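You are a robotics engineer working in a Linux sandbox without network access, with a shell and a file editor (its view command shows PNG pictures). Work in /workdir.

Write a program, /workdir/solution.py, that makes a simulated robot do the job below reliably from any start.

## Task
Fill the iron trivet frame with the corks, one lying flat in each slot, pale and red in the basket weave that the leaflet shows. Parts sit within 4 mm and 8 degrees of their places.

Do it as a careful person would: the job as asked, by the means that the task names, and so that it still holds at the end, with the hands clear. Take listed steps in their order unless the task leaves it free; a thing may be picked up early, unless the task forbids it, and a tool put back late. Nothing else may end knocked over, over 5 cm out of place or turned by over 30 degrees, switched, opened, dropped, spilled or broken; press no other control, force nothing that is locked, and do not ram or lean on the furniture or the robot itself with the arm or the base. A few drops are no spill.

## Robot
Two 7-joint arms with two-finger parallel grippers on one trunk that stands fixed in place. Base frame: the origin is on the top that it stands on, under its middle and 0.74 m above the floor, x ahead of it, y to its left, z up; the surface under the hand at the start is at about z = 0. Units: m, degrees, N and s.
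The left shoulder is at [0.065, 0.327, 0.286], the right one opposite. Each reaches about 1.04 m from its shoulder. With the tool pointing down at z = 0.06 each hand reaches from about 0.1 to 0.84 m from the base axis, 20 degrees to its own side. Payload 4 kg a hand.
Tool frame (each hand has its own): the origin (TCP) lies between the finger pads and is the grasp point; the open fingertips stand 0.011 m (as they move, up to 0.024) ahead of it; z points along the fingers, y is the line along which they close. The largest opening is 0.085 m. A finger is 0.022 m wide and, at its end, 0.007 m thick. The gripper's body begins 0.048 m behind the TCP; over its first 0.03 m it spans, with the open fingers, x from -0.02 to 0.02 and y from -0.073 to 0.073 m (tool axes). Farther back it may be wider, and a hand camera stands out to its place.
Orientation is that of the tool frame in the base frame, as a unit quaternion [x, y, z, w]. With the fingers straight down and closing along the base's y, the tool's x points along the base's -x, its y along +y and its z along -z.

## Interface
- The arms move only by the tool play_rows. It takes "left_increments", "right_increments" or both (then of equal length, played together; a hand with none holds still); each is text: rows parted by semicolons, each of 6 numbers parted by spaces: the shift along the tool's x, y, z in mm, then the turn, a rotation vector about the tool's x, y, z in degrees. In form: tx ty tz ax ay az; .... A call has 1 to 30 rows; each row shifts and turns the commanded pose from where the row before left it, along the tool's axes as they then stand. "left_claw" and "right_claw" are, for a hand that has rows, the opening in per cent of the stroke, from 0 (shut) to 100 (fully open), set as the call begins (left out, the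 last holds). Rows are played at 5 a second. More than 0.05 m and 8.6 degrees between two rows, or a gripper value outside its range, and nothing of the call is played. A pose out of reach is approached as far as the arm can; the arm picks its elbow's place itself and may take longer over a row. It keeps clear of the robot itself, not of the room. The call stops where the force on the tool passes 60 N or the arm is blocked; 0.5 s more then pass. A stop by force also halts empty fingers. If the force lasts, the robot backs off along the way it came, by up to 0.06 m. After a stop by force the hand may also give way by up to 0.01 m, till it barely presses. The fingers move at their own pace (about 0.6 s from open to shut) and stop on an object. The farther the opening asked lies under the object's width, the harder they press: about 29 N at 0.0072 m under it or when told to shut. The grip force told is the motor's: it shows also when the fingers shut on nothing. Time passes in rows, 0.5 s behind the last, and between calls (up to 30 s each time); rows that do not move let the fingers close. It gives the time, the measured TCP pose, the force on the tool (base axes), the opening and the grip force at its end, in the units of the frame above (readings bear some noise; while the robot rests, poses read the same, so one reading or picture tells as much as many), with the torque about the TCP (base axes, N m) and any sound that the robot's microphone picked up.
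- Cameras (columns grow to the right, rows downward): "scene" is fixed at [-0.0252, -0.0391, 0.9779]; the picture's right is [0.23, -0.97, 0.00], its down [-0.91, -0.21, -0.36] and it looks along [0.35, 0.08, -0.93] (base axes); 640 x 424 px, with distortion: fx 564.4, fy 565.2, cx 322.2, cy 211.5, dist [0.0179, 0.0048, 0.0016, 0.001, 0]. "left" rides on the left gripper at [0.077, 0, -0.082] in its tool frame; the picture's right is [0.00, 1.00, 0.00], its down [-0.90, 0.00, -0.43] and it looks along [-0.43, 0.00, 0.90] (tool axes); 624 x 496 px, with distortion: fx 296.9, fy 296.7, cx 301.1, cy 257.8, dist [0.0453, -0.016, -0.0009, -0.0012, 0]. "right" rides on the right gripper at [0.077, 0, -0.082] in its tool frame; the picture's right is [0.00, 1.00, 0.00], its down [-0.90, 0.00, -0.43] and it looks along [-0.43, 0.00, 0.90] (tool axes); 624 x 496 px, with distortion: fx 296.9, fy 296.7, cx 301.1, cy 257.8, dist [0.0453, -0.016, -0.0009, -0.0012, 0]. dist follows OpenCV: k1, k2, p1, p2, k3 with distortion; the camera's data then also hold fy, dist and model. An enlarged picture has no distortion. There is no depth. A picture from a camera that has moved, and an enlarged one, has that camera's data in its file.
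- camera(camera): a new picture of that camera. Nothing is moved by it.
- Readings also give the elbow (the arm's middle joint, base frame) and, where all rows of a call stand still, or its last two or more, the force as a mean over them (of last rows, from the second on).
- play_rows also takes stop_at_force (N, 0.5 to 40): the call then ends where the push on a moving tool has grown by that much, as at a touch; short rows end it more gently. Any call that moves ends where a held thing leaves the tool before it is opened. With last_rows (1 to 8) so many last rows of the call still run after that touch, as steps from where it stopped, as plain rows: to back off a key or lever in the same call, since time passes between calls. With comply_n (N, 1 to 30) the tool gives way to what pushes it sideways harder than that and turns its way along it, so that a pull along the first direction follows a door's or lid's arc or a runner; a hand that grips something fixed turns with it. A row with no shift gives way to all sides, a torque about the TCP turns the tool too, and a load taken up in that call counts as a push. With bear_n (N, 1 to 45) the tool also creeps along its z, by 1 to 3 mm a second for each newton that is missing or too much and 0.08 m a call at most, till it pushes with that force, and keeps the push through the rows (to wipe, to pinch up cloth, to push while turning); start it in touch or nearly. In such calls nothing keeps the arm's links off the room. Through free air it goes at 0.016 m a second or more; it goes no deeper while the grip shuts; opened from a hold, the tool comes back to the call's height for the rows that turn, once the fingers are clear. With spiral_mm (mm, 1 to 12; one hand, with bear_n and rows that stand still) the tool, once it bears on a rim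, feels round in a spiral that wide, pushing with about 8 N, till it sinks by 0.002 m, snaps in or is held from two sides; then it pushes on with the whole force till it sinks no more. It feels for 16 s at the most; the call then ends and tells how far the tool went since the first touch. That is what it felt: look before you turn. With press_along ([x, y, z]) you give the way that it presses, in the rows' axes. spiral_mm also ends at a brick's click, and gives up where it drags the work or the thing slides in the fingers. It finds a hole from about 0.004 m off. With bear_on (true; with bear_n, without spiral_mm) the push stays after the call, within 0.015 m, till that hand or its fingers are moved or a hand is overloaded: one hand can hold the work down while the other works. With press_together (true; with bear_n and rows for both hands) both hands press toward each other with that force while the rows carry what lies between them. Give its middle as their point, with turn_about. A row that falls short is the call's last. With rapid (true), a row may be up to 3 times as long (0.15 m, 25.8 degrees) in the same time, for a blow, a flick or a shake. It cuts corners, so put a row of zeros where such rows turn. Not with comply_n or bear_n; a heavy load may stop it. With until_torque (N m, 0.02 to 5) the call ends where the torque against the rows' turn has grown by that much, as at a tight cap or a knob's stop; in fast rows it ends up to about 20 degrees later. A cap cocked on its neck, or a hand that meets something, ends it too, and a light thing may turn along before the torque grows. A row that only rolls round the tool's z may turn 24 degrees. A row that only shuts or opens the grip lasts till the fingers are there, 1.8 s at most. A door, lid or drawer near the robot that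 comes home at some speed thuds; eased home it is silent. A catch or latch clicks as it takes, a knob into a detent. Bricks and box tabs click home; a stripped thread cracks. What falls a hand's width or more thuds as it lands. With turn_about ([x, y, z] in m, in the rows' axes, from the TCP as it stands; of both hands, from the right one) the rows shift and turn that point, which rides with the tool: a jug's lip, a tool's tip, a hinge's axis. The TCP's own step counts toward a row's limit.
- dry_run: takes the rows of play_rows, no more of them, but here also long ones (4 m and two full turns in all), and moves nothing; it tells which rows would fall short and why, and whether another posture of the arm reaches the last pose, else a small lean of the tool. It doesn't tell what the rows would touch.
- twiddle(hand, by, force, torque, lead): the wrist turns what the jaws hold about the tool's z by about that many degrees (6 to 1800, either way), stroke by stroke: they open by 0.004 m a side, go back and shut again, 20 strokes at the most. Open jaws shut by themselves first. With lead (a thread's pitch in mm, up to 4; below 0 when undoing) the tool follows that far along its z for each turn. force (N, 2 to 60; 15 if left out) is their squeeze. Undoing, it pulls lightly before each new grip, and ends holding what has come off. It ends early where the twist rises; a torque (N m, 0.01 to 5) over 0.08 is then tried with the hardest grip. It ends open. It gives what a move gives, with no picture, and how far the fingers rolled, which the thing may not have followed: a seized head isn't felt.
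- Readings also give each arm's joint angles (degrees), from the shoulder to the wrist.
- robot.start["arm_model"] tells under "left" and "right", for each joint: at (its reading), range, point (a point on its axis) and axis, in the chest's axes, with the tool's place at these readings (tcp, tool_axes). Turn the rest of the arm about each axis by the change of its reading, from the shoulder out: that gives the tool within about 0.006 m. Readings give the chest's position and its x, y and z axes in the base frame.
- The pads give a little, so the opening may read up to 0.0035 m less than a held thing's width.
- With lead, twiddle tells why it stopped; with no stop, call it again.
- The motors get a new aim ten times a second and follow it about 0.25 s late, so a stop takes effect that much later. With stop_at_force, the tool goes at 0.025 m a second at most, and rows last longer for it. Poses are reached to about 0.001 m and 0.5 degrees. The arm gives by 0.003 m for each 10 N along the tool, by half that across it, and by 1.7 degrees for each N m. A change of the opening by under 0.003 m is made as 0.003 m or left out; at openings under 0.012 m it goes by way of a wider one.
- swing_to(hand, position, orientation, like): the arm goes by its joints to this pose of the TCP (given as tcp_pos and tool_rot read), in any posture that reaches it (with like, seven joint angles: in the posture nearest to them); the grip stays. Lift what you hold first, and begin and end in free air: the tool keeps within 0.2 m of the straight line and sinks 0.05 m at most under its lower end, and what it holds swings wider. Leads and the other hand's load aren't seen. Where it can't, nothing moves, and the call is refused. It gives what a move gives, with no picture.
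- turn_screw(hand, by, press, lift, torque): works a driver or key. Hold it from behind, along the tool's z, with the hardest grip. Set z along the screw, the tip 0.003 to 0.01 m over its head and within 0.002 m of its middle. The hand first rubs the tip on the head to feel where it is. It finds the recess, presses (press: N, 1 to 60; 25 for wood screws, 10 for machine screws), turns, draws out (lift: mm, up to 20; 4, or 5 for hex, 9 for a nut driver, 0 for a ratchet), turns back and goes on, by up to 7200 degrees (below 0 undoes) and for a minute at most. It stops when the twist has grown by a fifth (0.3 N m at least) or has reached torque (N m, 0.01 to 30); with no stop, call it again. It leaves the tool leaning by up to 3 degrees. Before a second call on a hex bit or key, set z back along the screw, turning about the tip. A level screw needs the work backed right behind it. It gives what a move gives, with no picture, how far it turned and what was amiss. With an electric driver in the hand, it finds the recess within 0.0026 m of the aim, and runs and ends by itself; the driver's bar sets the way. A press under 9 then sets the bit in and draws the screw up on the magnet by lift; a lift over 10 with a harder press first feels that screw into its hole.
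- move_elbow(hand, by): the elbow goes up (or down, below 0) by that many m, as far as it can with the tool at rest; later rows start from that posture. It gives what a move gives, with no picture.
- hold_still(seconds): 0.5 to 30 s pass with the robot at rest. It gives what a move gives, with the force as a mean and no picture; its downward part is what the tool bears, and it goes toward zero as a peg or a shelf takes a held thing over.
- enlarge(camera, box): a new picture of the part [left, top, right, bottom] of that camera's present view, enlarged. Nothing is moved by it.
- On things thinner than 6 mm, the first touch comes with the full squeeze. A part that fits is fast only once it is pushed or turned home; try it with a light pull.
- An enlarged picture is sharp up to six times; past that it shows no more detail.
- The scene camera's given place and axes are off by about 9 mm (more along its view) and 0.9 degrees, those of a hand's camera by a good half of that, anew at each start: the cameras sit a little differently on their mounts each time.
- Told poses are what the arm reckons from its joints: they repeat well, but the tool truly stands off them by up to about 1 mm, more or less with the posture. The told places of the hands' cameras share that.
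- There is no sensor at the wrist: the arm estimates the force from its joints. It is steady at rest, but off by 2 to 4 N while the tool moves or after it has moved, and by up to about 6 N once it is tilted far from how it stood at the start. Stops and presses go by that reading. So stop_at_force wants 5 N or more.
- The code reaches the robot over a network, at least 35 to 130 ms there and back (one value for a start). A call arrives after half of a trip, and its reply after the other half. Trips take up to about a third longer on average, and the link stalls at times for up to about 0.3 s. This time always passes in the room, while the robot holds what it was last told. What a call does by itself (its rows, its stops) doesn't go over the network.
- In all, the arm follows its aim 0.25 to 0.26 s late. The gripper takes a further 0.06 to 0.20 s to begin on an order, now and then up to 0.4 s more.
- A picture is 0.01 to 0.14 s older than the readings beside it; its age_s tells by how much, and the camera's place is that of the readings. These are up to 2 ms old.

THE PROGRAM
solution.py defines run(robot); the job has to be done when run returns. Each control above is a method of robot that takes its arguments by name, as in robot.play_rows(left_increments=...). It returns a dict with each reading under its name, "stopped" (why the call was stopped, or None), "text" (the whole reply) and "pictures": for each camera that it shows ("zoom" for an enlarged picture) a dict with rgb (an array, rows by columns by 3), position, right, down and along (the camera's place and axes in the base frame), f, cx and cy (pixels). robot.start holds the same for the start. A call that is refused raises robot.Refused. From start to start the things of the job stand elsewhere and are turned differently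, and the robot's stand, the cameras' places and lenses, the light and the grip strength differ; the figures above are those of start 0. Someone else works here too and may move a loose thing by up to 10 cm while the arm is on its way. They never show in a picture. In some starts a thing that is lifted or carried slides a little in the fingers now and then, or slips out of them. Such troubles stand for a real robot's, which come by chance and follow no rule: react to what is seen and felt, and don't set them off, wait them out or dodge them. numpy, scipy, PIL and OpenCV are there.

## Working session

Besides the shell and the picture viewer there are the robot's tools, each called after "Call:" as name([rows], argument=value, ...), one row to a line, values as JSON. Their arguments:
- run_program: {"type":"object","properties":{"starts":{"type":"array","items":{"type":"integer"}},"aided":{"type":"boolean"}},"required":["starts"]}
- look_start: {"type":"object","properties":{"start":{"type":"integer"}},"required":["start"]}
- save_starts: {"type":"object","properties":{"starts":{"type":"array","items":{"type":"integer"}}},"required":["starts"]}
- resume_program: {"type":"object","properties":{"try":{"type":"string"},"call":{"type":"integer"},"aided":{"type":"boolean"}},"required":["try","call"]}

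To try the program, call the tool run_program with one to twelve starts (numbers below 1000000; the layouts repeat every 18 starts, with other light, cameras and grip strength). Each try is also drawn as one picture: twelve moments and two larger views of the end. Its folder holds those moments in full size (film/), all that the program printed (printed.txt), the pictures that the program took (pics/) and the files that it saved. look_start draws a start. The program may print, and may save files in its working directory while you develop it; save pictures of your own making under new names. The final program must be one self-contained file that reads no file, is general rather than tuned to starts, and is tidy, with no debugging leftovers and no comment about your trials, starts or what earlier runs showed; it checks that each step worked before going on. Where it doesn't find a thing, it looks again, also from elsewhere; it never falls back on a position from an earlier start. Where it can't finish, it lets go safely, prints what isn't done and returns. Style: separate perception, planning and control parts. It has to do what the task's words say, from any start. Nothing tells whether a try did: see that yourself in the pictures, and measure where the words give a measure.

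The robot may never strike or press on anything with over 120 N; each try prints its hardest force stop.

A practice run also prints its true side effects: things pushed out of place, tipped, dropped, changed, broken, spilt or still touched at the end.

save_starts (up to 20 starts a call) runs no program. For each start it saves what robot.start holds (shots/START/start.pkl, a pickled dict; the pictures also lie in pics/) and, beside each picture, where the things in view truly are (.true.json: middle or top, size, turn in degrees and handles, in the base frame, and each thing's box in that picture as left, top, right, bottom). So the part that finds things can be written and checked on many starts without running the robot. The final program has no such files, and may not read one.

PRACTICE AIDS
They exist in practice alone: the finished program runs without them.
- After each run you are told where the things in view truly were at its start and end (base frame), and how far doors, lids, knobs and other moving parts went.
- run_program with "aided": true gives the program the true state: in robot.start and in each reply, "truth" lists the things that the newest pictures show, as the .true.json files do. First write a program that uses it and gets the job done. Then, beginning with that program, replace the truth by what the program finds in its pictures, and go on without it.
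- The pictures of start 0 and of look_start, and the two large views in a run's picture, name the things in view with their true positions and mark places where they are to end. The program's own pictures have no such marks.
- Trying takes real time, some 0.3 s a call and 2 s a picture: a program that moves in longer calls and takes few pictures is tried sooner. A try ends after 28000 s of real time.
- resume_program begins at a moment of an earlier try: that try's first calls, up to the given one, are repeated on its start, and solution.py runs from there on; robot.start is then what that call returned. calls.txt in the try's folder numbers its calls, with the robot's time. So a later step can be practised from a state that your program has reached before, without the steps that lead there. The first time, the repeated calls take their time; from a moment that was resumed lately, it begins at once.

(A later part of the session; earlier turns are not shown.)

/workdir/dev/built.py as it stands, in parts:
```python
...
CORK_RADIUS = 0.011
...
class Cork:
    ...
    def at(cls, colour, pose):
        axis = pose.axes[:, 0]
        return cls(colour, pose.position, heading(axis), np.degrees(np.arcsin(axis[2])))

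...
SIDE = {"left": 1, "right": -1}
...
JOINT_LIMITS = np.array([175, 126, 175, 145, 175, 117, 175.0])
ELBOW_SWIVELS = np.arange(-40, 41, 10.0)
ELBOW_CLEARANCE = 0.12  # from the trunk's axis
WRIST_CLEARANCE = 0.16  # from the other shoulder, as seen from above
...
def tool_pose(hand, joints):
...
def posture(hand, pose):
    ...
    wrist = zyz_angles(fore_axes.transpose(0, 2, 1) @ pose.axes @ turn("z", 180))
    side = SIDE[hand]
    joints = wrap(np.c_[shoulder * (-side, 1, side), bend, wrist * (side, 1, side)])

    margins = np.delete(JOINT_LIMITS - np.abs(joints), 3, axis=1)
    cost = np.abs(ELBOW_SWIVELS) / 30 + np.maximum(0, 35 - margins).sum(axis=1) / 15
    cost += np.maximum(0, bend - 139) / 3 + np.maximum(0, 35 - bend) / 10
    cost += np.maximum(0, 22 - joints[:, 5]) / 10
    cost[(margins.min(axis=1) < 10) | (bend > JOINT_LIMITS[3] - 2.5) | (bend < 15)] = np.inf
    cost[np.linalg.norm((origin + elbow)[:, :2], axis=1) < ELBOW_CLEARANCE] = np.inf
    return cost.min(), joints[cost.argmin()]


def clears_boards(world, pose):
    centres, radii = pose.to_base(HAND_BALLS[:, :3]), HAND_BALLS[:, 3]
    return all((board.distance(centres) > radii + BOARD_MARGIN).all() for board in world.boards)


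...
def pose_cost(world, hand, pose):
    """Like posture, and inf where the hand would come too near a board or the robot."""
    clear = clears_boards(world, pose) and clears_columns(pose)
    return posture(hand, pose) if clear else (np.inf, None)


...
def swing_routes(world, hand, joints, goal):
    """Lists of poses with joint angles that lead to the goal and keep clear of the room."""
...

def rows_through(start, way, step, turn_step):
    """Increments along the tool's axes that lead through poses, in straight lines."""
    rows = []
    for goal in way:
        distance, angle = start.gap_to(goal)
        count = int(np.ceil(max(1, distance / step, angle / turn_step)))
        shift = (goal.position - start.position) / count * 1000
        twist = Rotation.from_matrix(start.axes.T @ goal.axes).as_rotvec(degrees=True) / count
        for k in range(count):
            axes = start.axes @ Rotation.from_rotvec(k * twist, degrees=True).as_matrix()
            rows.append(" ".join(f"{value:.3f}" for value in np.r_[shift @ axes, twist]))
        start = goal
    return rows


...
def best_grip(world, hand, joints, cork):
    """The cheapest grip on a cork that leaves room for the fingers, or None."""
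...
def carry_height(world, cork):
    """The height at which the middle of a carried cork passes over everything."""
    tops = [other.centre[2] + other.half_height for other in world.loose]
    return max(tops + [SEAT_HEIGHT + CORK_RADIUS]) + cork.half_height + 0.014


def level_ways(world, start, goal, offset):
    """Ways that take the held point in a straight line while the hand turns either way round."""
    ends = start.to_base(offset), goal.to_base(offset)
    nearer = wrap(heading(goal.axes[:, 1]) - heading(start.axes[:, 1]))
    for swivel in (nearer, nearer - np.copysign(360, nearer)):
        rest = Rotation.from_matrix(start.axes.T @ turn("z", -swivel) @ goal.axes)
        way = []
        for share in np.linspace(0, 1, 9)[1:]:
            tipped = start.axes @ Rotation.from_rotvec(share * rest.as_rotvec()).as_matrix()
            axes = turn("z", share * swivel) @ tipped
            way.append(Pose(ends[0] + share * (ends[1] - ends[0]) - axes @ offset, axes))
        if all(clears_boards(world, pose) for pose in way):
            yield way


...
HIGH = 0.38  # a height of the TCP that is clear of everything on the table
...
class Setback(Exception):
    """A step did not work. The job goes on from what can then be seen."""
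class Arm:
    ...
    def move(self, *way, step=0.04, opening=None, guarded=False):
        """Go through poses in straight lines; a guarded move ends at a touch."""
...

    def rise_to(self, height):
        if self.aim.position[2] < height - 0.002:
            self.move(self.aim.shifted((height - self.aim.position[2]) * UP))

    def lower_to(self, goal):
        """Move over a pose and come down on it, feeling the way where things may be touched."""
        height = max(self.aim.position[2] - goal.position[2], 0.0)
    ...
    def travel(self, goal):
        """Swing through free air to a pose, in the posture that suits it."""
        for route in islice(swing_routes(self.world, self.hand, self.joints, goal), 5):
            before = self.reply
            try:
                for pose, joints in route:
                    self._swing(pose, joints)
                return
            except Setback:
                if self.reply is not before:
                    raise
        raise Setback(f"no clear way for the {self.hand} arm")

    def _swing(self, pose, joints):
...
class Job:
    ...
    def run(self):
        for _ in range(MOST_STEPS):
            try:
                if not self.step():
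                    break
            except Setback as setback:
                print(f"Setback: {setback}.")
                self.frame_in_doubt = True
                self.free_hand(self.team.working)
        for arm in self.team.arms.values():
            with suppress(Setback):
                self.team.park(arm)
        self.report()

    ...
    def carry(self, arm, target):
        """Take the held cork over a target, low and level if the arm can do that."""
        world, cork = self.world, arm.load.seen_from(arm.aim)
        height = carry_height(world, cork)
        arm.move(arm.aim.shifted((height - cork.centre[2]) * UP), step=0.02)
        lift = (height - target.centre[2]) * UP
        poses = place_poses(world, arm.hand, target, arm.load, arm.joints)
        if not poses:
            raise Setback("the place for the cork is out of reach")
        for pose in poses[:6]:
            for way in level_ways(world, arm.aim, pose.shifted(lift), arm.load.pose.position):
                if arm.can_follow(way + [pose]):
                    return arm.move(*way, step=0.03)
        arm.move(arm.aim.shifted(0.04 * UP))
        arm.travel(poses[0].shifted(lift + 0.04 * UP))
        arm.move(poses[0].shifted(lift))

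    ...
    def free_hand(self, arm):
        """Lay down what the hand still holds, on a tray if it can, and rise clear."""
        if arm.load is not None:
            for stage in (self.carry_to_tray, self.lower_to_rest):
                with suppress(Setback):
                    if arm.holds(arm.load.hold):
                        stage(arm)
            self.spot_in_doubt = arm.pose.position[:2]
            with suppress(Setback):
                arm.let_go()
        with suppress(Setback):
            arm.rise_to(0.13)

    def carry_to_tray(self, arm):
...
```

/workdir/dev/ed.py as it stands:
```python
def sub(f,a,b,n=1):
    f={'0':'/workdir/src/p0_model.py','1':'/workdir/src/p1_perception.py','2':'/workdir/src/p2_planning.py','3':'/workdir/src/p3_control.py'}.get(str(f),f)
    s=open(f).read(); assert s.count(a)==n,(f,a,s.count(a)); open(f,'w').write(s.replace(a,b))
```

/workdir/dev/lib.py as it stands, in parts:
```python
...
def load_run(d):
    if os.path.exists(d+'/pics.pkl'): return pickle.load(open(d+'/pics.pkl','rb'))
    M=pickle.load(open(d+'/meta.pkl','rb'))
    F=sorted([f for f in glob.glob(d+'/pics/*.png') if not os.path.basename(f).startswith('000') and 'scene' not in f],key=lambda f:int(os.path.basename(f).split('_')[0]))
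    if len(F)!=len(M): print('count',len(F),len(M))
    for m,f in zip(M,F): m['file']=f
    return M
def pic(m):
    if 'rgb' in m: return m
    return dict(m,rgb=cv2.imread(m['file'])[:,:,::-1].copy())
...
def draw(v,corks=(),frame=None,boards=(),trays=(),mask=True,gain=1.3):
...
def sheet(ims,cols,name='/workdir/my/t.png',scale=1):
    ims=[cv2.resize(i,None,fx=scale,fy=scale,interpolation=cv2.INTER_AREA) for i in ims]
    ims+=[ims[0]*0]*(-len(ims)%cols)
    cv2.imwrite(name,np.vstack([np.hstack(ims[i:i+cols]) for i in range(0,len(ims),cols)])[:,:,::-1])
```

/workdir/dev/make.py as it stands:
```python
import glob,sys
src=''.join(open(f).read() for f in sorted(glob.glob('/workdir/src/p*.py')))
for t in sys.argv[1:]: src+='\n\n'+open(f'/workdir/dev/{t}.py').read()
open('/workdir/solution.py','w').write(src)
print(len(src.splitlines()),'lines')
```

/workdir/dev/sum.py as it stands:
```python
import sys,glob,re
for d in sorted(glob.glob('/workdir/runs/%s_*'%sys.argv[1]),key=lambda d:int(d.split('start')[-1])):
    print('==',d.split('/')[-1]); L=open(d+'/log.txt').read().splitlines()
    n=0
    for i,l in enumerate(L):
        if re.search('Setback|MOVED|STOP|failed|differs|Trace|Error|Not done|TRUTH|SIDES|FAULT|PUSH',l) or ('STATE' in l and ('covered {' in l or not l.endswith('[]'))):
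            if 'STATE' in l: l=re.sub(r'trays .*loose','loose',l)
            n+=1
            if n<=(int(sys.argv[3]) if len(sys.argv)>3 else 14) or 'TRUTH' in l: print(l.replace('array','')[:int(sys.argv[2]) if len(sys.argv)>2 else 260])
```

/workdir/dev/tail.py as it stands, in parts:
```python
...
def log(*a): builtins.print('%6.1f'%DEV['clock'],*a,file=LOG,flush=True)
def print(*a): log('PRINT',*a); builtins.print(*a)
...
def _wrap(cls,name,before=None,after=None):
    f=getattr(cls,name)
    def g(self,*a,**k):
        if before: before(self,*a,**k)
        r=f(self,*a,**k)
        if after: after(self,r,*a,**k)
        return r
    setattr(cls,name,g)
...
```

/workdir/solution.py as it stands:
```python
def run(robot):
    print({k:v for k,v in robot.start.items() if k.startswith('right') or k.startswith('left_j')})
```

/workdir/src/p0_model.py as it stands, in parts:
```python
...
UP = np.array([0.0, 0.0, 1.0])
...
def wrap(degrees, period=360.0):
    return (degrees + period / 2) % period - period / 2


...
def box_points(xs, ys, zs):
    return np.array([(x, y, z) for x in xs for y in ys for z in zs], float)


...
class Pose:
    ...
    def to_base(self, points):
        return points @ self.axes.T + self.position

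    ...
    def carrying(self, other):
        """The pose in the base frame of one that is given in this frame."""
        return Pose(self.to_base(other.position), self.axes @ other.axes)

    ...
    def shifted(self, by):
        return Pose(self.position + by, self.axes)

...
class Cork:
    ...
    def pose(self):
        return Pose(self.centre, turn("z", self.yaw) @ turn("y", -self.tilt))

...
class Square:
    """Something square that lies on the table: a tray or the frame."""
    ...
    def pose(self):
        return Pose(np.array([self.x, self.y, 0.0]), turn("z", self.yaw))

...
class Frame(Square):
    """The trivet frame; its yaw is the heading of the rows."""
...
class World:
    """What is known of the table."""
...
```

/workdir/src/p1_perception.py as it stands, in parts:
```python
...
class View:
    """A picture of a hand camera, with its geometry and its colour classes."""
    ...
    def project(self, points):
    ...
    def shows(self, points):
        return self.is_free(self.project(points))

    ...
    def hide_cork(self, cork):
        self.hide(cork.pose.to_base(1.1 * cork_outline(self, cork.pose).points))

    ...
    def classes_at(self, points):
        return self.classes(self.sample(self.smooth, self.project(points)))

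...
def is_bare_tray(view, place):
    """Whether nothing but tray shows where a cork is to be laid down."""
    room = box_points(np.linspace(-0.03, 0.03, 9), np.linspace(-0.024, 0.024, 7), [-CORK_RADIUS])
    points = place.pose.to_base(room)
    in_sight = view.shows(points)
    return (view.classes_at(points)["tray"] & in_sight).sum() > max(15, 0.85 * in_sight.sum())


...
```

View /workdir/runs/013_start16/film.png

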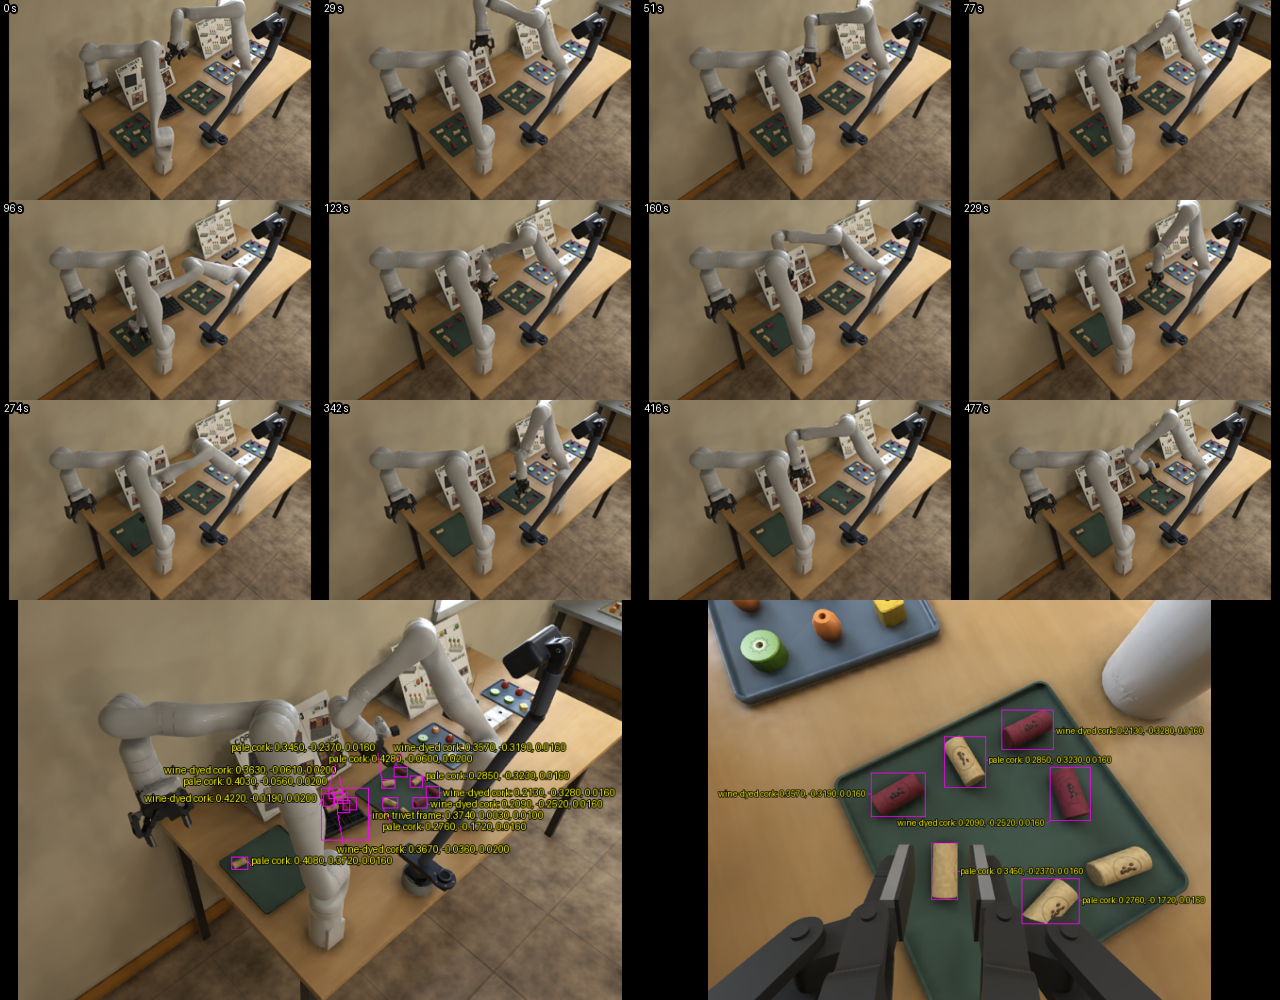

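```bash
cd /workdir/dev; cat > t35.py <<'E'
from lib import *
M=load_run('/workdir/runs/013_start16')
ims=[]
for m in M[13:17]:
    v=View(pic(m),m['width'],m['mount'],m['tone']); c=Cork.at(m['load'][0],v.tool.carrying(Pose(*m['load'][1:]))); v.hide_cork(c)
    place=Cork('pale',np.r_[c.centre[:2],0.016],c.yaw)
    room = box_points(np.linspace(-0.03, 0.03, 9), np.linspace(-0.024, 0.024, 7), [-CORK_RADIUS]); P=place.pose.to_base(room)
    im=draw(v,[c]); s=v.shows(P); t=v.classes_at(P)['tray']
    for u,a,b in zip(v.project(P),s,t): cv2.circle(im,tuple(u.round().astype(int)),2,(0,255,0) if a and b else (255,0,0) if a else (90,90,90),-1)
    print(s.sum(),(s&t).sum(),c.centre,c.tilt); ims.append(im)
sheet(ims,2,scale=.9)
E
python3 t35.py
```

```text
10 9 [ 0.34 -0.18  0.07] 42.28767130337232
9 8 [0.34 0.23 0.07] 41.93398741147779
10 9 [0.4  0.23 0.07] 41.95804265095248
10 9 [ 0.34 -0.25  0.07] 42.186496980791645
```

View /workdir/my/t.png

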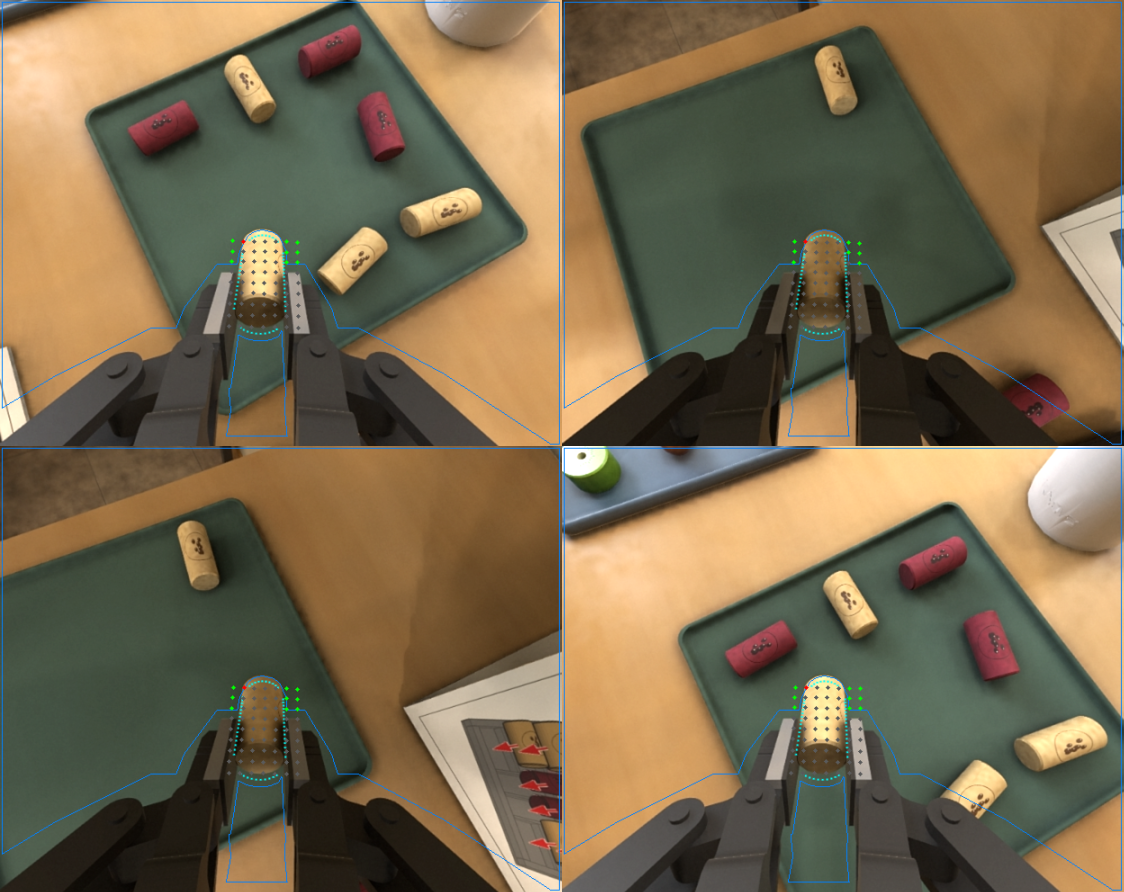

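```bash
cd /workdir/dev; cat > e2.py <<'E'
from ed import sub
sub(1,'''    """Whether nothing but tray shows where a cork is to be laid down."""''','''    """Whether tray is what shows, past the hand, of the room for a cork to be laid down."""''')
sub(1,"max(15, 0.85 * in_sight.sum())","max(4, 0.75 * in_sight.sum())")
sub(2,'''    cost[(margins.min(axis=1) < 10) | (bend > JOINT_LIMITS[3] - 2.5) | (bend < 15)] = np.inf
''','''    cost[(margins.min(axis=1) < 10) | (bend > JOINT_LIMITS[3] - 2.5) | (bend < 15)] = np.inf
    cost[joints[:, 5] < LEAST_WRIST_BEND] = np.inf
''')
sub(2,'''ELBOW_CLEARANCE =''','''LEAST_WRIST_BEND = 12.0  # nearer to straight, the wrist may flip over
ELBOW_CLEARANCE =''')
sub(2,'''def rows_through(''','''def unflipping_route(hand, joints):
    """Poses with joint angles that take a flipped wrist back, by way of a straight one."""
    roll, spin = np.sign(joints[[4, 6]] + 0.01) * (160, 90)
    flipped = np.array([45, 0, 0, 120, roll, -LEAST_WRIST_BEND, spin])
    usual = np.r_[flipped[:4], wrap(roll + 180), LEAST_WRIST_BEND, -spin]
    return [(tool_pose(hand, angles), angles) for angles in (flipped, usual)]


def rows_through(''')
sub(2,"def level_ways(world, start, goal, offset):","def level_ways(world, hand, start, goal, offset):")
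sub(2,'''        if all(clears_boards(world, pose) for pose in way):
            yield way
''','''        costs, postures = zip(*(pose_cost(world, hand, pose) for pose in way))
        if np.isfinite(costs).all() and np.abs(np.diff(postures, axis=0)).max() < 100:
            yield way
''')
sub(3,'''            for way in level_ways(world, arm.aim, pose.shifted(lift), arm.load.pose.position):
''','''            for way in level_ways(world, arm.hand, arm.aim, pose.shifted(lift), offset):
''')
sub(3,'''        height = carry_height(world, cork)
''','''        height, offset = carry_height(world, cork), arm.load.pose.position
''')
sub(3,'''        for route in islice(swing_routes(self.world, self.hand, self.joints, goal), 5):
            before = self.reply
            try:
                for pose, joints in route:
                    self._swing(pose, joints)
                return
            except Setback:
                if self.reply is not before:
                    raise
        raise Setback(f"no clear way for the {self.hand} arm")
''','''        if self.joints[5] < 0:
            self.rise_to(HIGH)
            for pose, joints in unflipping_route(self.hand, self.joints):
                self._swing(pose, joints)
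        for least_height in (0.0, HIGH):
            self.rise_to(least_height)
            for route in islice(swing_routes(self.world, self.hand, self.joints, goal), 5):
                before = self.reply
                try:
                    for pose, joints in route:
                        self._swing(pose, joints)
                    return
                except Setback:
                    if self.reply is not before:
                        raise
        raise Setback(f"no clear way for the {self.hand} arm")
''')
E
python3 e2.py; python3 -c "
from lib import *
for h in SIDE:
  for p,q in unflipping_route(h,np.array([25.1, 39.4, -17.0, 102.5, -154.7, -77.7, 9.4])): print(p.position,p.axes[:,2],q)
"; cd ..; python3 dev/make.py tail doubt
```

```text
[ 0.43 -0.01  0.35] [ 0.58 -0.48 -0.66] [  45.    0.    0.  120. -160.  -12.   90.]
[ 0.43 -0.01  0.35] [ 0.58 -0.48 -0.66] [ 45.   0.   0. 120.  20.  12. -90.]
[0.43 0.01 0.35] [ 0.58  0.48 -0.66] [  45.    0.    0.  120. -160.  -12.   90.]
[0.43 0.01 0.35] [ 0.58  0.48 -0.66] [ 45.   0.   0. 120.  20.  12. -90.]
2003 lines
```

```bash
cd /workdir; cat >> dev/tail.py <<'E'
_wrap(Arm,'travel',lambda s,g: (s.load or s.joints[5]<0) and log('  TRAVEL with load' if s.load else '  FLIPPED',s.joints))
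E
sed -i "s/FAULT|PUSH/FAULT|PUSH|FLIPPED/" dev/sum.py; python3 dev/make.py tail doubt
```

```text
2004 lines
```

Call:
resume_program(try="013_start16", call=286, aided=true)

```text
start 16: the program ran to its end; ended at 833 s after 211 calls; force stops 0; side effects: none; picture: runs/015_start16/film.png
truly, at the start (base frame, m): iron trivet frame middle [0.374, 0.003, 0.01], turned -100.0 degrees; pale cork middle [0.264, 0.297, 0.016], turned 83.0 degrees; pale cork middle [0.352, -0.243, 0.016], turned 2.0 degrees; wine-dyed cork middle [0.407, 0.22, 0.016], turned 104.0 degrees; pale cork middle [0.336, 0.373, 0.016], turned 98.0 degrees; pale cork middle [0.276, -0.172, 0.016], turned 108.0 degrees; wine-dyed cork middle [0.264, 0.373, 0.016], turned 81.0 degrees; wine-dyed cork middle [0.335, 0.221, 0.016], turned 3.0 degrees; pale cork middle [0.336, 0.297, 0.016], turned -14.0 degrees; pale cork middle [0.285, -0.323, 0.016], turned 4.0 degrees; wine-dyed cork middle [0.213, -0.328, 0.016], turned 93.0 degrees; wine-dyed cork middle [0.357, -0.319, 0.016], turned 98.0 degrees; pale cork middle [0.28, -0.247, 0.016], turned 4.0 degrees; pale cork middle [0.408, 0.372, 0.016], turned -8.0 degrees; wine-dyed cork middle [0.209, -0.252, 0.016], turned -11.0 degrees; wine-dyed cork middle [0.408, 0.296, 0.016], turned 5.0 degrees
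truly, at the end (base frame, m): iron trivet frame middle [0.374, 0.003, 0.01], turned -100.0 degrees; pale cork middle [0.403, -0.056, 0.02], turned -10.0 degrees; pale cork middle [0.447, 0.043, 0.02], turned 170.0 degrees; wine-dyed cork middle [0.363, -0.061, 0.02], turned 79.0 degrees; wine-dyed cork middle [0.326, 0.024, 0.02], turned 80.0 degrees; pale cork middle [0.421, 0.048, 0.02], turned 170.0 degrees; pale cork middle [0.301, -0.037, 0.02], turned 170.0 degrees; wine-dyed cork middle [0.367, -0.036, 0.02], turned 80.0 degrees; wine-dyed cork middle [0.422, -0.019, 0.02], turned -100.0 degrees; pale cork middle [0.428, -0.06, 0.02], turned -10.0 degrees; pale cork middle [0.327, -0.041, 0.02], turned -10.0 degrees; wine-dyed cork middle [0.32, -0.001, 0.02], turned 80.0 degrees; wine-dyed cork middle [0.38, 0.041, 0.02], turned 80.0 degrees; pale cork middle [0.361, 0.005, 0.02], turned 170.0 degrees; pale cork middle [0.319, 0.065, 0.02], turned 170.0 degrees; wine-dyed cork middle [0.385, 0.066, 0.02], turned -100.0 degrees
Done: a cork lies flat in each slot.
TRUTH worst mm/deg [1.3 1. ] n 15 clock 832.5
```

```bash
cd /workdir; python3 dev/sum.py 015; grep -c TRAVEL runs/015*/log.txt; cat > dev/t36.py <<'E'
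# planner over random layouts: which tray corks have no end grip, which slots no place pose
from lib import *
rng=np.random.default_rng(1); bad=Counter(); n=0
J={'left':np.array([45,20,0,90,0,70,0.]),'right':np.array([45,20,0,90,0,70,0.])}
for x in np.arange(0.15,0.5,0.025):
    row=''
    for y in np.arange(-0.5,0.95,0.025):
        w=World(frame=Frame(2,2,0),trays=[Square(x,y,0)]); worst=0
        for yaw in range(0,180,30):
            c=Cork('pale',np.array([x,y,.016]),yaw,support=1.)
            g=[k.cost for k in (best_grip(w,h,J[h],c) for h in SIDE) if k]
            worst=max(worst,min(g+[99]))
        row+='.' if worst<4 else '+' if worst<12 else 'S' if worst<99 else 'X'
    print('%.3f'%x,row)
E
cd dev; time python3 t36.py
```

```text
== 015_start16
 472.3   FLIPPED [  23.    22.   -20.1   79.  -157.8 -115.2   24.2]
 528.4 STATE frame [372.5  -0.4  79.6] filled 0 covered set() loose Counter({'pale': 5, 'red': 4}) [('red', ([416., 109.,  11.]), 2, 0, 1.0)]
 555.5 STATE frame [374.    2.8  79.8] filled 9 covered set() loose Counter({'pale': 5, 'red': 4}) [('red', ([416., 111.,  12.]), 182, 0, 0.83)]
 832.5 PRINT TRUTH worst mm/deg [1.3 1. ] n 15 clock 832.5
1
0.150 .....SSSSS.....................SSSSS......................
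0.175 .......S.........................S........................
0.200 ..........................................................
0.225 ..........................................................
0.250 ..........................................................
0.275 ..........................................................
0.300 ..........................................................
0.325 ..........................................................
0.350 ..........................................................
0.375 ..........................................................
0.400 ..........................................................
0.425 ..........................................................
0.450 ..........................................................
0.475 .........................................................S
real	1m1.436s
user	1m1.403s
sys	0m0.068s
```

```bash
cd /workdir/dev; cat > e3.py <<'E'
from ed import sub
sub(3,'''        if self.joints[5] < 0:
            self.rise_to(HIGH)
''','''        if self.joints[5] < 0:
            self.rise_to(HIGH)
''')
sub(3,'''    def rise_to(self, height):
        if self.aim.position[2] < height - 0.002:
            self.move(self.aim.shifted((height - self.aim.position[2]) * UP))
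''','''    def rise_to(self, height):
        """Go straight up to a height, or as far toward it as the arm can."""
        if self.aim.position[2] < height - 0.002:
            with suppress(Setback):
                self.move(self.aim.shifted((height - self.aim.position[2]) * UP))
''')
sub(3,'''        with suppress(Setback):
            arm.rise_to(0.13)
''','''        arm.rise_to(0.13)
''')
E
python3 e3.py; echo "SEED=5; KINDS=['slip_lift','slip_way','slip_way','slip_over','slip_over','slip_over','along','across','frame','cork']" > kinds.py; cd ..; python3 dev/make.py tail kinds fault
```

```text
2056 lines
```

Call:
run_program(starts=[208,209,210,211,212,213,214,215], aided=true)

```text
start 208: the program ran to its end; ended at 857 s after 502 calls; force stops 0; side effects: none; picture: runs/016_start208/film.png
truly, at the start (base frame, m): iron trivet frame middle [0.33, 0.497, 0.01], turned -98.0 degrees; pale cork middle [0.169, 0.785, 0.016], turned 72.0 degrees; pale cork middle [0.355, 0.238, 0.016], turned -6.0 degrees; wine-dyed cork middle [0.154, 0.711, 0.016], turned 79.0 degrees; wine-dyed cork middle [0.296, 0.683, 0.016], turned 94.0 degrees; pale cork middle [0.254, 0.846, 0.016], turned 88.0 degrees; pale cork middle [0.288, 0.319, 0.016], turned 100.0 degrees; wine-dyed cork middle [0.184, 0.86, 0.016], turned 70.0 degrees; wine-dyed cork middle [0.225, 0.697, 0.016], turned -8.0 degrees; pale cork middle [0.24, 0.771, 0.016], turned -25.0 degrees; pale cork middle [0.277, 0.167, 0.016], turned -4.0 degrees; wine-dyed cork middle [0.205, 0.172, 0.016], turned 85.0 degrees; wine-dyed cork middle [0.349, 0.162, 0.016], turned 90.0 degrees; pale cork middle [0.283, 0.243, 0.016], turned -4.0 degrees; pale cork middle [0.325,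 0.832, 0.016], turned -19.0 degrees; wine-dyed cork middle [0.211, 0.248, 0.016], turned -19.0 degrees
truly, at the end (base frame, m): iron trivet frame middle [0.33, 0.497, 0.01], turned -98.0 degrees; pale cork middle [0.362, 0.441, 0.02], turned -7.0 degrees; pale cork middle [0.344, 0.495, 0.02], turned -8.0 degrees; wine-dyed cork middle [0.336, 0.535, 0.02], turned 81.0 degrees; wine-dyed cork middle [0.325, 0.458, 0.02], turned 84.0 degrees; pale cork middle [0.401, 0.539, 0.02], turned 172.0 degrees; pale cork middle [0.298, 0.553, 0.02], turned 172.0 degrees; wine-dyed cork middle [0.339, 0.561, 0.02], turned 82.0 degrees; wine-dyed cork middle [0.38, 0.477, 0.02], turned -97.0 degrees; pale cork middle [0.387, 0.436, 0.02], turned 173.0 degrees; pale cork middle [0.26, 0.454, 0.02], turned -8.0 degrees; wine-dyed cork middle [0.28, 0.516, 0.02], turned -98.0 degrees; wine-dyed cork middle [0.322, 0.432, 0.02], turned 82.0 degrees; pale cork middle [0.285, 0.45, 0.02], turned -7.0 degrees; pale cork middle [0.376, 0.543, 0.02], turned -7.0 degrees; wine-dyed cork middle [0.277, 0.49, 0.02], turned -97.0 degrees
Setback: injected slip.
Setback: the cork is not seen lying flat in its slot.
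Setback: injected slip.
Setback: the cork is not where it was seen.
Setback: injected slip.
Done: a cork lies flat in each slot.
TRUTH worst mm/deg [1.7 2. ] n 15 clock 857.4

start 209: the program ran to its end; ended at 1011 s after 547 calls; force stops 0; side effects: none; picture: runs/016_start209/film.png
truly, at the start (base frame, m): iron trivet frame middle [0.356, 0.04, 0.01], turned -86.0 degrees; pale cork middle [0.22, 0.349, 0.016], turned 71.0 degrees; pale cork middle [0.36, -0.207, 0.016], turned 1.0 degrees; wine-dyed cork middle [0.203, 0.275, 0.016], turned 78.0 degrees; wine-dyed cork middle [0.344, 0.244, 0.016], turned 92.0 degrees; pale cork middle [0.306, 0.408, 0.016], turned 86.0 degrees; pale cork middle [0.284, -0.135, 0.016], turned 108.0 degrees; wine-dyed cork middle [0.236, 0.423, 0.016], turned 69.0 degrees; wine-dyed cork middle [0.274, 0.259, 0.016], turned -9.0 degrees; pale cork middle [0.29, 0.333, 0.016], turned -26.0 degrees; pale cork middle [0.293, -0.287, 0.016], turned 4.0 degrees; wine-dyed cork middle [0.221, -0.291, 0.016], turned 92.0 degrees; wine-dyed cork middle [0.365, -0.283, 0.016], turned 97.0 degrees; pale cork middle [0.289, -0.211, 0.016], turned 4.0 degrees; pale cork middle [0.377, 0.392, 0.016], turned -20.0 degrees; wine-dyed cork middle [0.217, -0.215, 0.016], turned -12.0 degrees
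truly, at the end (base frame, m): iron trivet frame middle [0.356, 0.04, 0.01], turned -86.0 degrees; pale cork middle [0.289, 0.086, 0.02], turned -176.0 degrees; pale cork middle [0.399, -0.009, 0.02], turned 4.0 degrees; wine-dyed cork middle [0.304, 0.049, 0.02], turned 94.0 degrees; wine-dyed cork middle [0.354, 0.079, 0.02], turned 95.0 degrees; pale cork middle [0.313, 0.088, 0.02], turned -175.0 degrees; pale cork middle [0.425, -0.008, 0.02], turned -176.0 degrees; wine-dyed cork middle [0.352, 0.104, 0.02], turned -85.0 degrees; wine-dyed cork middle [0.306, 0.023, 0.02], turned 94.0 degrees; pale cork middle [0.295, -0.017, 0.02], turned 4.0 degrees; pale cork middle [0.369, 0.04, 0.02], turned 5.0 degrees; wine-dyed cork middle [0.407, 0.056, 0.02], turned 94.0 degrees; wine-dyed cork middle [0.362, -0.025, 0.02], turned 94.0 degrees; pale cork middle [0.39, 0.095, 0.02], turned -176.0 degrees; pale cork middle [0.322, -0.015, 0.02], turned 5.0 degrees; wine-dyed cork middle [0.409, 0.03, 0.02], turned 94.0 degrees
Setback: injected slip.
Setback: injected slip.
Setback: the left arm stopped: stopped in row 4 (left hand): the force on the tool changed by as much as was asked; the commanded pose now lies on the row's line, as far along as the tool got.
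Setback: the left arm stopped: stopped in row 4 (left hand): the force on the tool changed by as much as was asked; the commanded pose now lies on the row's line, as far along as the tool got.
Setback: the left arm stopped: stopped in row 4 (left hand): the force on the tool changed by as much as was asked; the commanded pose now lies on the row's line, as far along as the tool got.
Setback: injected slip.
Setback: injected slip.
Done: a cork lies flat in each slot.
TRUTH worst mm/deg [2. 1.] n 15 clock 1011.0

start 210: the program ran to its end; ended at 567 s after 361 calls; force stops 0; side effects: none; picture: runs/016_start210/film.png
truly, at the start (base frame, m): iron trivet frame middle [0.232, 0.002, 0.01], turned 89.0 degrees; pale cork middle [0.268, 0.265, 0.016], turned 97.0 degrees; pale cork middle [0.381, -0.256, 0.016], turned -11.0 degrees; wine-dyed cork middle [0.286, 0.191, 0.016], turned 104.0 degrees; wine-dyed cork middle [0.426, 0.225, 0.016], turned 118.0 degrees; pale cork middle [0.32, 0.356, 0.016], turned 112.0 degrees; pale cork middle [0.323, -0.169, 0.016], turned 95.0 degrees; wine-dyed cork middle [0.25, 0.339, 0.016], turned 95.0 degrees; wine-dyed cork middle [0.356, 0.208, 0.016], turned 17.0 degrees; pale cork middle [0.338, 0.282, 0.016], turned 0.0 degrees; pale cork middle [0.298, -0.319, 0.016], turned -9.0 degrees; wine-dyed cork middle [0.227, -0.308, 0.016], turned 80.0 degrees; wine-dyed cork middle [0.369, -0.331, 0.016], turned 84.0 degrees; pale cork middle [0.31, -0.244, 0.016], turned -9.0 degrees; pale cork middle [0.39, 0.373, 0.016], turned 6.0 degrees; wine-dyed cork middle [0.239, -0.233, 0.016], turned -24.0 degrees
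truly, at the end (base frame, m): iron trivet frame middle [0.232, 0.002, 0.01], turned 89.0 degrees; pale cork middle [0.195, 0.054, 0.02], turned 180.0 degrees; pale cork middle [0.298, 0.052, 0.02], turned -1.0 degrees; wine-dyed cork middle [0.285, 0.013, 0.02], turned 89.0 degrees; wine-dyed cork middle [0.284, -0.012, 0.02], turned 88.0 degrees; pale cork middle [0.246, 0.002, 0.02], turned 179.0 degrees; pale cork middle [0.273, 0.053, 0.02], turned 178.0 degrees; wine-dyed cork middle [0.18, -0.01, 0.02], turned 89.0 degrees; wine-dyed cork middle [0.233, 0.041, 0.02], turned 89.0 degrees; pale cork middle [0.296, -0.052, 0.02], turned -1.0 degrees; pale cork middle [0.169, 0.056, 0.02], turned 179.0 degrees; wine-dyed cork middle [0.182, 0.014, 0.024], turned -145.0 degrees; wine-dyed cork middle [0.231, -0.063, 0.02], turned -91.0 degrees; pale cork middle [0.193, -0.049, 0.02], turned -2.0 degrees; pale cork middle [0.167, -0.048, 0.02], turned 179.0 degrees; wine-dyed cork middle [0.234, 0.067, 0.02], turned -91.0 degrees
Setback: injected slip.
Setback: injected slip.
Done: a cork lies flat in each slot.
TRUTH worst mm/deg [ 4.8 55.1] n 15 clock 566.9

start 211: the program ran to its end; ended at 729 s after 449 calls; force stops 0; side effects: none; picture: runs/016_start211/film.png
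truly, at the start (base frame, m): iron trivet frame middle [0.431, 0.016, 0.01], turned -102.0 degrees; pale cork middle [0.283, 0.27, 0.016], turned 78.0 degrees; pale cork middle [0.374, -0.232, 0.016], turned 7.0 degrees; wine-dyed cork middle [0.276, 0.195, 0.016], turned 85.0 degrees; wine-dyed cork middle [0.419, 0.182, 0.016], turned 100.0 degrees; pale cork middle [0.361, 0.34, 0.016], turned 94.0 degrees; pale cork middle [0.291, -0.168, 0.016], turned 114.0 degrees; wine-dyed cork middle [0.289, 0.346, 0.016], turned 76.0 degrees; wine-dyed cork middle [0.348, 0.188, 0.016], turned -2.0 degrees; pale cork middle [0.354, 0.264, 0.016], turned -19.0 degrees; pale cork middle [0.315, -0.318, 0.016], turned 10.0 degrees; wine-dyed cork middle [0.244, -0.33, 0.016], turned 98.0 degrees; wine-dyed cork middle [0.386, -0.307, 0.016], turned 103.0 degrees; pale cork middle [0.303, -0.243, 0.016], turned 10.0 degrees; pale cork middle [0.433, 0.333, 0.016], turned -13.0 degrees; wine-dyed cork middle [0.232, -0.255, 0.016], turned -6.0 degrees
truly, at the end (base frame, m): iron trivet frame middle [0.431, 0.016, 0.01], turned -102.0 degrees; pale cork middle [0.459, -0.042, 0.02], turned -12.0 degrees; pale cork middle [0.48, 0.06, 0.02], turned -12.0 degrees; wine-dyed cork middle [0.48, -0.006, 0.02], turned -102.0 degrees; wine-dyed cork middle [0.485, 0.018, 0.02], turned 78.0 degrees; pale cork middle [0.504, 0.054, 0.02], turned 169.0 degrees; pale cork middle [0.382, -0.027, 0.02], turned 168.0 degrees; wine-dyed cork middle [0.424, -0.022, 0.02], turned 78.0 degrees; wine-dyed cork middle [0.444, 0.08, 0.02], turned -102.0 degrees; pale cork middle [0.484, -0.048, 0.02], turned -12.0 degrees; pale cork middle [0.443, 0.014, 0.02], turned 168.0 degrees; wine-dyed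 cork middle [0.384, 0.04, 0.02], turned 79.0 degrees; wine-dyed cork middle [0.439, 0.053, 0.02], turned 78.0 degrees; pale cork middle [0.419, 0.019, 0.02], turned 168.0 degrees; pale cork middle [0.378, 0.08, 0.02], turned -13.0 degrees; wine-dyed cork middle [0.378, 0.014, 0.02], turned 78.0 degrees
Setback: injected slip.
Setback: injected slip.
Setback: injected slip.
Done: a cork lies flat in each slot.
TRUTH worst mm/deg [1.7 1. ] n 15 clock 729.2

start 212: the program ran to its end; ended at 890 s after 490 calls; force stops 0; side effects: none; picture: runs/016_start212/film.png
truly, at the start (base frame, m): iron trivet frame middle [0.218, 0.053, 0.01], turned 161.0 degrees; pale cork middle [0.187, 0.312, 0.016], turned 88.0 degrees; pale cork middle [0.351, -0.205, 0.016], turned 6.0 degrees; wine-dyed cork middle [0.193, 0.236, 0.016], turned 95.0 degrees; wine-dyed cork middle [0.336, 0.247, 0.016], turned 109.0 degrees; pale cork middle [0.253, 0.393, 0.016], turned 103.0 degrees; pale cork middle [0.27, -0.139, 0.016], turned 112.0 degrees; wine-dyed cork middle [0.181, 0.387, 0.016], turned 86.0 degrees; wine-dyed cork middle [0.265, 0.241, 0.016], turned 8.0 degrees; pale cork middle [0.259, 0.317, 0.016], turned -9.0 degrees; pale cork middle [0.29, -0.29, 0.016], turned 8.0 degrees; wine-dyed cork middle [0.218, -0.299, 0.016], turned 96.0 degrees; wine-dyed cork middle [0.361, -0.281, 0.016], turned 101.0 degrees; pale cork middle [0.28, -0.214, 0.016], turned 8.0 degrees; pale cork middle [0.325, 0.398, 0.016], turned -3.0 degrees; wine-dyed cork middle [0.209, -0.224, 0.016], turned -7.0 degrees
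truly, at the end (base frame, m): iron trivet frame middle [0.218, 0.053, 0.01], turned 161.0 degrees; pale cork middle [0.288, 0.097, 0.02], turned -109.0 degrees; pale cork middle [0.254, 0.0, 0.02], turned 71.0 degrees; wine-dyed cork middle [0.223, 0.106, 0.02], turned -20.0 degrees; wine-dyed cork middle [0.278, 0.035, 0.025], turned -64.0 degrees; pale cork middle [0.279, 0.073, 0.02], turned -109.0 degrees; pale cork middle [0.149, 0.008, 0.02], turned 71.0 degrees; wine-dyed cork middle [0.247, 0.098, 0.02], turned 161.0 degrees; wine-dyed cork middle [0.182, 0.066, 0.02], turned -18.0 degrees; pale cork middle [0.191, 0.131, 0.02], turned 71.0 degrees; pale cork middle [0.213, 0.04, 0.02], turned 70.0 degrees; wine-dyed cork middle [0.156, 0.074, 0.02], turned -19.0 degrees; wine-dyed cork middle [0.213, -0.001, 0.02], turned 162.0 degrees; pale cork middle [0.246, -0.026, 0.02], turned 71.0 degrees; pale cork middle [0.181, 0.106, 0.02], turned -110.0 degrees; wine-dyed cork middle [0.189, 0.008, 0.02], turned -19.0 degrees
Setback: injected slip.
Setback: injected slip.
Setback: the left arm stopped: stopped in row 4 (left hand): the force on the tool changed by as much as was asked; the commanded pose now lies on the row's line, as far along as the tool got.
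Setback: injected slip.
Setback: injected slip.
Done: a cork lies flat in each slot.
TRUTH worst mm/deg [ 6.1 46.7] n 15 clock 889.7

start 213: the program ran to its end; ended at 1240 s after 617 calls; force stops 0; side effects: none; picture: runs/016_start213/film.png
truly, at the start (base frame, m): iron trivet frame middle [0.261, 0.107, 0.01], turned -83.0 degrees; pale cork middle [0.215, 0.351, 0.016], turned 105.0 degrees; pale cork middle [0.329, -0.188, 0.016], turned -9.0 degrees; wine-dyed cork middle [0.243, 0.28, 0.016], turned 111.0 degrees; wine-dyed cork middle [0.377, 0.332, 0.016], turned 126.0 degrees; pale cork middle [0.255, 0.448, 0.016], turned 120.0 degrees; pale cork middle [0.267, -0.103, 0.016], turned 98.0 degrees; wine-dyed cork middle [0.188, 0.422, 0.016], turned 103.0 degrees; wine-dyed cork middle [0.31, 0.306, 0.016], turned 25.0 degrees; pale cork middle [0.282, 0.377, 0.016], turned 8.0 degrees; pale cork middle [0.248, -0.254, 0.016], turned -7.0 degrees; wine-dyed cork middle [0.177, -0.245, 0.016], turned 82.0 degrees; wine-dyed cork middle [0.32, -0.263, 0.016], turned 87.0 degrees; pale cork middle [0.258, -0.179, 0.016], turned -7.0 degrees; pale cork middle [0.322, 0.474, 0.016], turned 14.0 degrees; wine-dyed cork middle [0.186, -0.17, 0.016], turned -22.0 degrees
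truly, at the end (base frame, m): iron trivet frame middle [0.261, 0.107, 0.01], turned -83.0 degrees; pale cork middle [0.186, 0.197, 0.011], turned 87.0 degrees; pale cork middle [0.32, 0.166, 0.02], turned 7.0 degrees; pale cork middle [0.216, 0.155, 0.025], turned -92.0 degrees; pale cork middle [0.331, 0.064, 0.02], turned -173.0 degrees; wine-dyed cork middle [0.257, 0.146, 0.02], turned 97.0 degrees; pale cork middle [0.274, 0.109, 0.02], turned -173.0 degrees; wine-dyed cork middle [0.312, 0.126, 0.02], turned 97.0 degrees; pale cork middle [0.305, 0.059, 0.02], turned 7.0 degrees; wine-dyed cork middle [0.315, 0.101, 0.02], turned 97.0 degrees; wine-dyed cork middle [0.254, 0.171, 0.02], turned -83.0 degrees; pale cork middle [0.294, 0.162, 0.02], turned -174.0 degrees; pale cork middle [0.249, 0.105, 0.02], turned 7.0 degrees; skewer middle [0.405, -0.65, 0.086], turned -90.0 degrees; skewer middle [0.405, -0.705, 0.086], turned -90.0 degrees; hulled strawberry middle [0.305, -0.503, 0.021], turned -90.0 degrees
Setback: the frame is not where it was.
Setback: injected slip.
Setback: injected slip.
Not done: no pale cork in row 3, cell 3.
TRUTH worst mm/deg [47.4 81.2] n 12 clock 1239.9

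start 214: the program ran to its end; ended at 909 s after 536 calls; force stops 0; side effects: none; picture: runs/016_start214/film.png
truly, at the start (base frame, m): iron trivet frame middle [0.374, 0.003, 0.01], turned -100.0 degrees; pale cork middle [0.264, 0.297, 0.016], turned 83.0 degrees; pale cork middle [0.352, -0.243, 0.016], turned 2.0 degrees; wine-dyed cork middle [0.263, 0.221, 0.016], turned 90.0 degrees; wine-dyed cork middle [0.407, 0.22, 0.016], turned 104.0 degrees; pale cork middle [0.336, 0.373, 0.016], turned 98.0 degrees; pale cork middle [0.276, -0.172, 0.016], turned 108.0 degrees; wine-dyed cork middle [0.264, 0.373, 0.016], turned 81.0 degrees; wine-dyed cork middle [0.335, 0.221, 0.016], turned 3.0 degrees; pale cork middle [0.336, 0.297, 0.016], turned -14.0 degrees; pale cork middle [0.285, -0.323, 0.016], turned 4.0 degrees; wine-dyed cork middle [0.213, -0.328, 0.016], turned 93.0 degrees; wine-dyed cork middle [0.357, -0.319, 0.016], turned 98.0 degrees; pale cork middle [0.28, -0.247, 0.016], turned 4.0 degrees; pale cork middle [0.408, 0.372, 0.016], turned -8.0 degrees; wine-dyed cork middle [0.209, -0.252, 0.016], turned -11.0 degrees
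truly, at the end (base frame, m): iron trivet frame middle [0.374, 0.003, 0.01], turned -100.0 degrees; pale cork middle [0.344, 0.06, 0.02], turned -9.0 degrees; pale cork middle [0.402, -0.056, 0.02], turned -10.0 degrees; wine-dyed cork middle [0.427, 0.006, 0.02], turned 80.0 degrees; wine-dyed cork middle [0.423, -0.019, 0.02], turned 80.0 degrees; pale cork middle [0.446, 0.042, 0.02], turned 170.0 degrees; pale cork middle [0.361, 0.005, 0.02], turned 170.0 degrees; wine-dyed cork middle [0.318, 0.001, 0.025], turned 71.0 degrees; wine-dyed cork middle [0.385, 0.066, 0.02], turned 80.0 degrees; pale cork middle [0.428, -0.06, 0.02], turned 170.0 degrees; pale cork middle [0.326, -0.041, 0.02], turned -11.0 degrees; wine-dyed cork middle [0.325, 0.025, 0.02], turned 80.0 degrees; wine-dyed cork middle [0.363, -0.061, 0.02], turned 79.0 degrees; pale cork middle [0.386, 0.001, 0.02], turned -9.0 degrees; pale cork middle [0.319, 0.065, 0.02], turned -10.0 degrees; wine-dyed cork middle [0.381, 0.04, 0.02], turned -100.0 degrees
Setback: injected slip.
Setback: the frame is not where it was.
Setback: injected slip.
Setback: injected slip.
Setback: injected slip.
Setback: the frame is not where it was.
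Setback: the frame has been moved.
Setback: injected slip.
Done: a cork lies flat in each slot.
TRUTH worst mm/deg [ 5.9 16.6] n 15 clock 909.2

start 215: the program ran to its end; ended at 590 s after 369 calls; force stops 0; side effects: none; picture: runs/016_start215/film.png
truly, at the start (base frame, m): iron trivet frame middle [0.284, 0.107, 0.01], turned 76.0 degrees; pale cork middle [0.252, 0.389, 0.016], turned 78.0 degrees; pale cork middle [0.341, -0.184, 0.016], turned -19.0 degrees; wine-dyed cork middle [0.245, 0.314, 0.016], turned 85.0 degrees; wine-dyed cork middle [0.389, 0.301, 0.016], turned 100.0 degrees; pale cork middle [0.33, 0.459, 0.016], turned 94.0 degrees; pale cork middle [0.295, -0.091, 0.016], turned 88.0 degrees; wine-dyed cork middle [0.259, 0.465, 0.016], turned 76.0 degrees; wine-dyed cork middle [0.317, 0.307, 0.016], turned -2.0 degrees; pale cork middle [0.324, 0.383, 0.016], turned -19.0 degrees; wine-dyed cork middle [0.181, -0.215, 0.016], turned 72.0 degrees; wine-dyed cork middle [0.319, -0.257, 0.016], turned 77.0 degrees; pale cork middle [0.272, -0.163, 0.016], turned -17.0 degrees; pale cork middle [0.402, 0.453, 0.016], turned -13.0 degrees; wine-dyed cork middle [0.204, -0.142, 0.016], turned -32.0 degrees; wine-dyed cork middle [0.395, 0.377, 0.016], turned 1.0 degrees
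truly, at the end (base frame, m): iron trivet frame middle [0.284, 0.107, 0.01], turned 76.0 degrees; pale cork middle [0.232, 0.172, 0.02], turned 166.0 degrees; pale cork middle [0.334, 0.148, 0.02], turned -14.0 degrees; wine-dyed cork middle [0.237, 0.132, 0.02], turned -104.0 degrees; wine-dyed cork middle [0.337, 0.107, 0.02], turned 76.0 degrees; pale cork middle [0.208, 0.072, 0.02], turned -14.0 degrees; pale cork middle [0.334, 0.041, 0.02], turned 167.0 degrees; wine-dyed cork middle [0.231, 0.107, 0.02], turned 77.0 degrees; wine-dyed cork middle [0.298, 0.17, 0.02], turned -102.0 degrees; pale cork middle [0.258, 0.166, 0.02], turned 166.0 degrees; pale cork middle [0.233, 0.066, 0.02], turned -13.0 degrees; wine-dyed cork middle [0.272, 0.045, 0.025], turned -152.0 degrees; wine-dyed cork middle [0.274, 0.069, 0.02], turned 77.0 degrees; pale cork middle [0.309, 0.047, 0.02], turned -13.0 degrees; pale cork middle [0.296, 0.104, 0.02], turned -13.0 degrees; wine-dyed cork middle [0.331, 0.082, 0.02], turned 78.0 degrees
Setback: injected slip.
Setback: injected slip.
Done: a cork lies flat in each slot.
TRUTH worst mm/deg [ 6.3 49.5] n 15 clock 589.7
```

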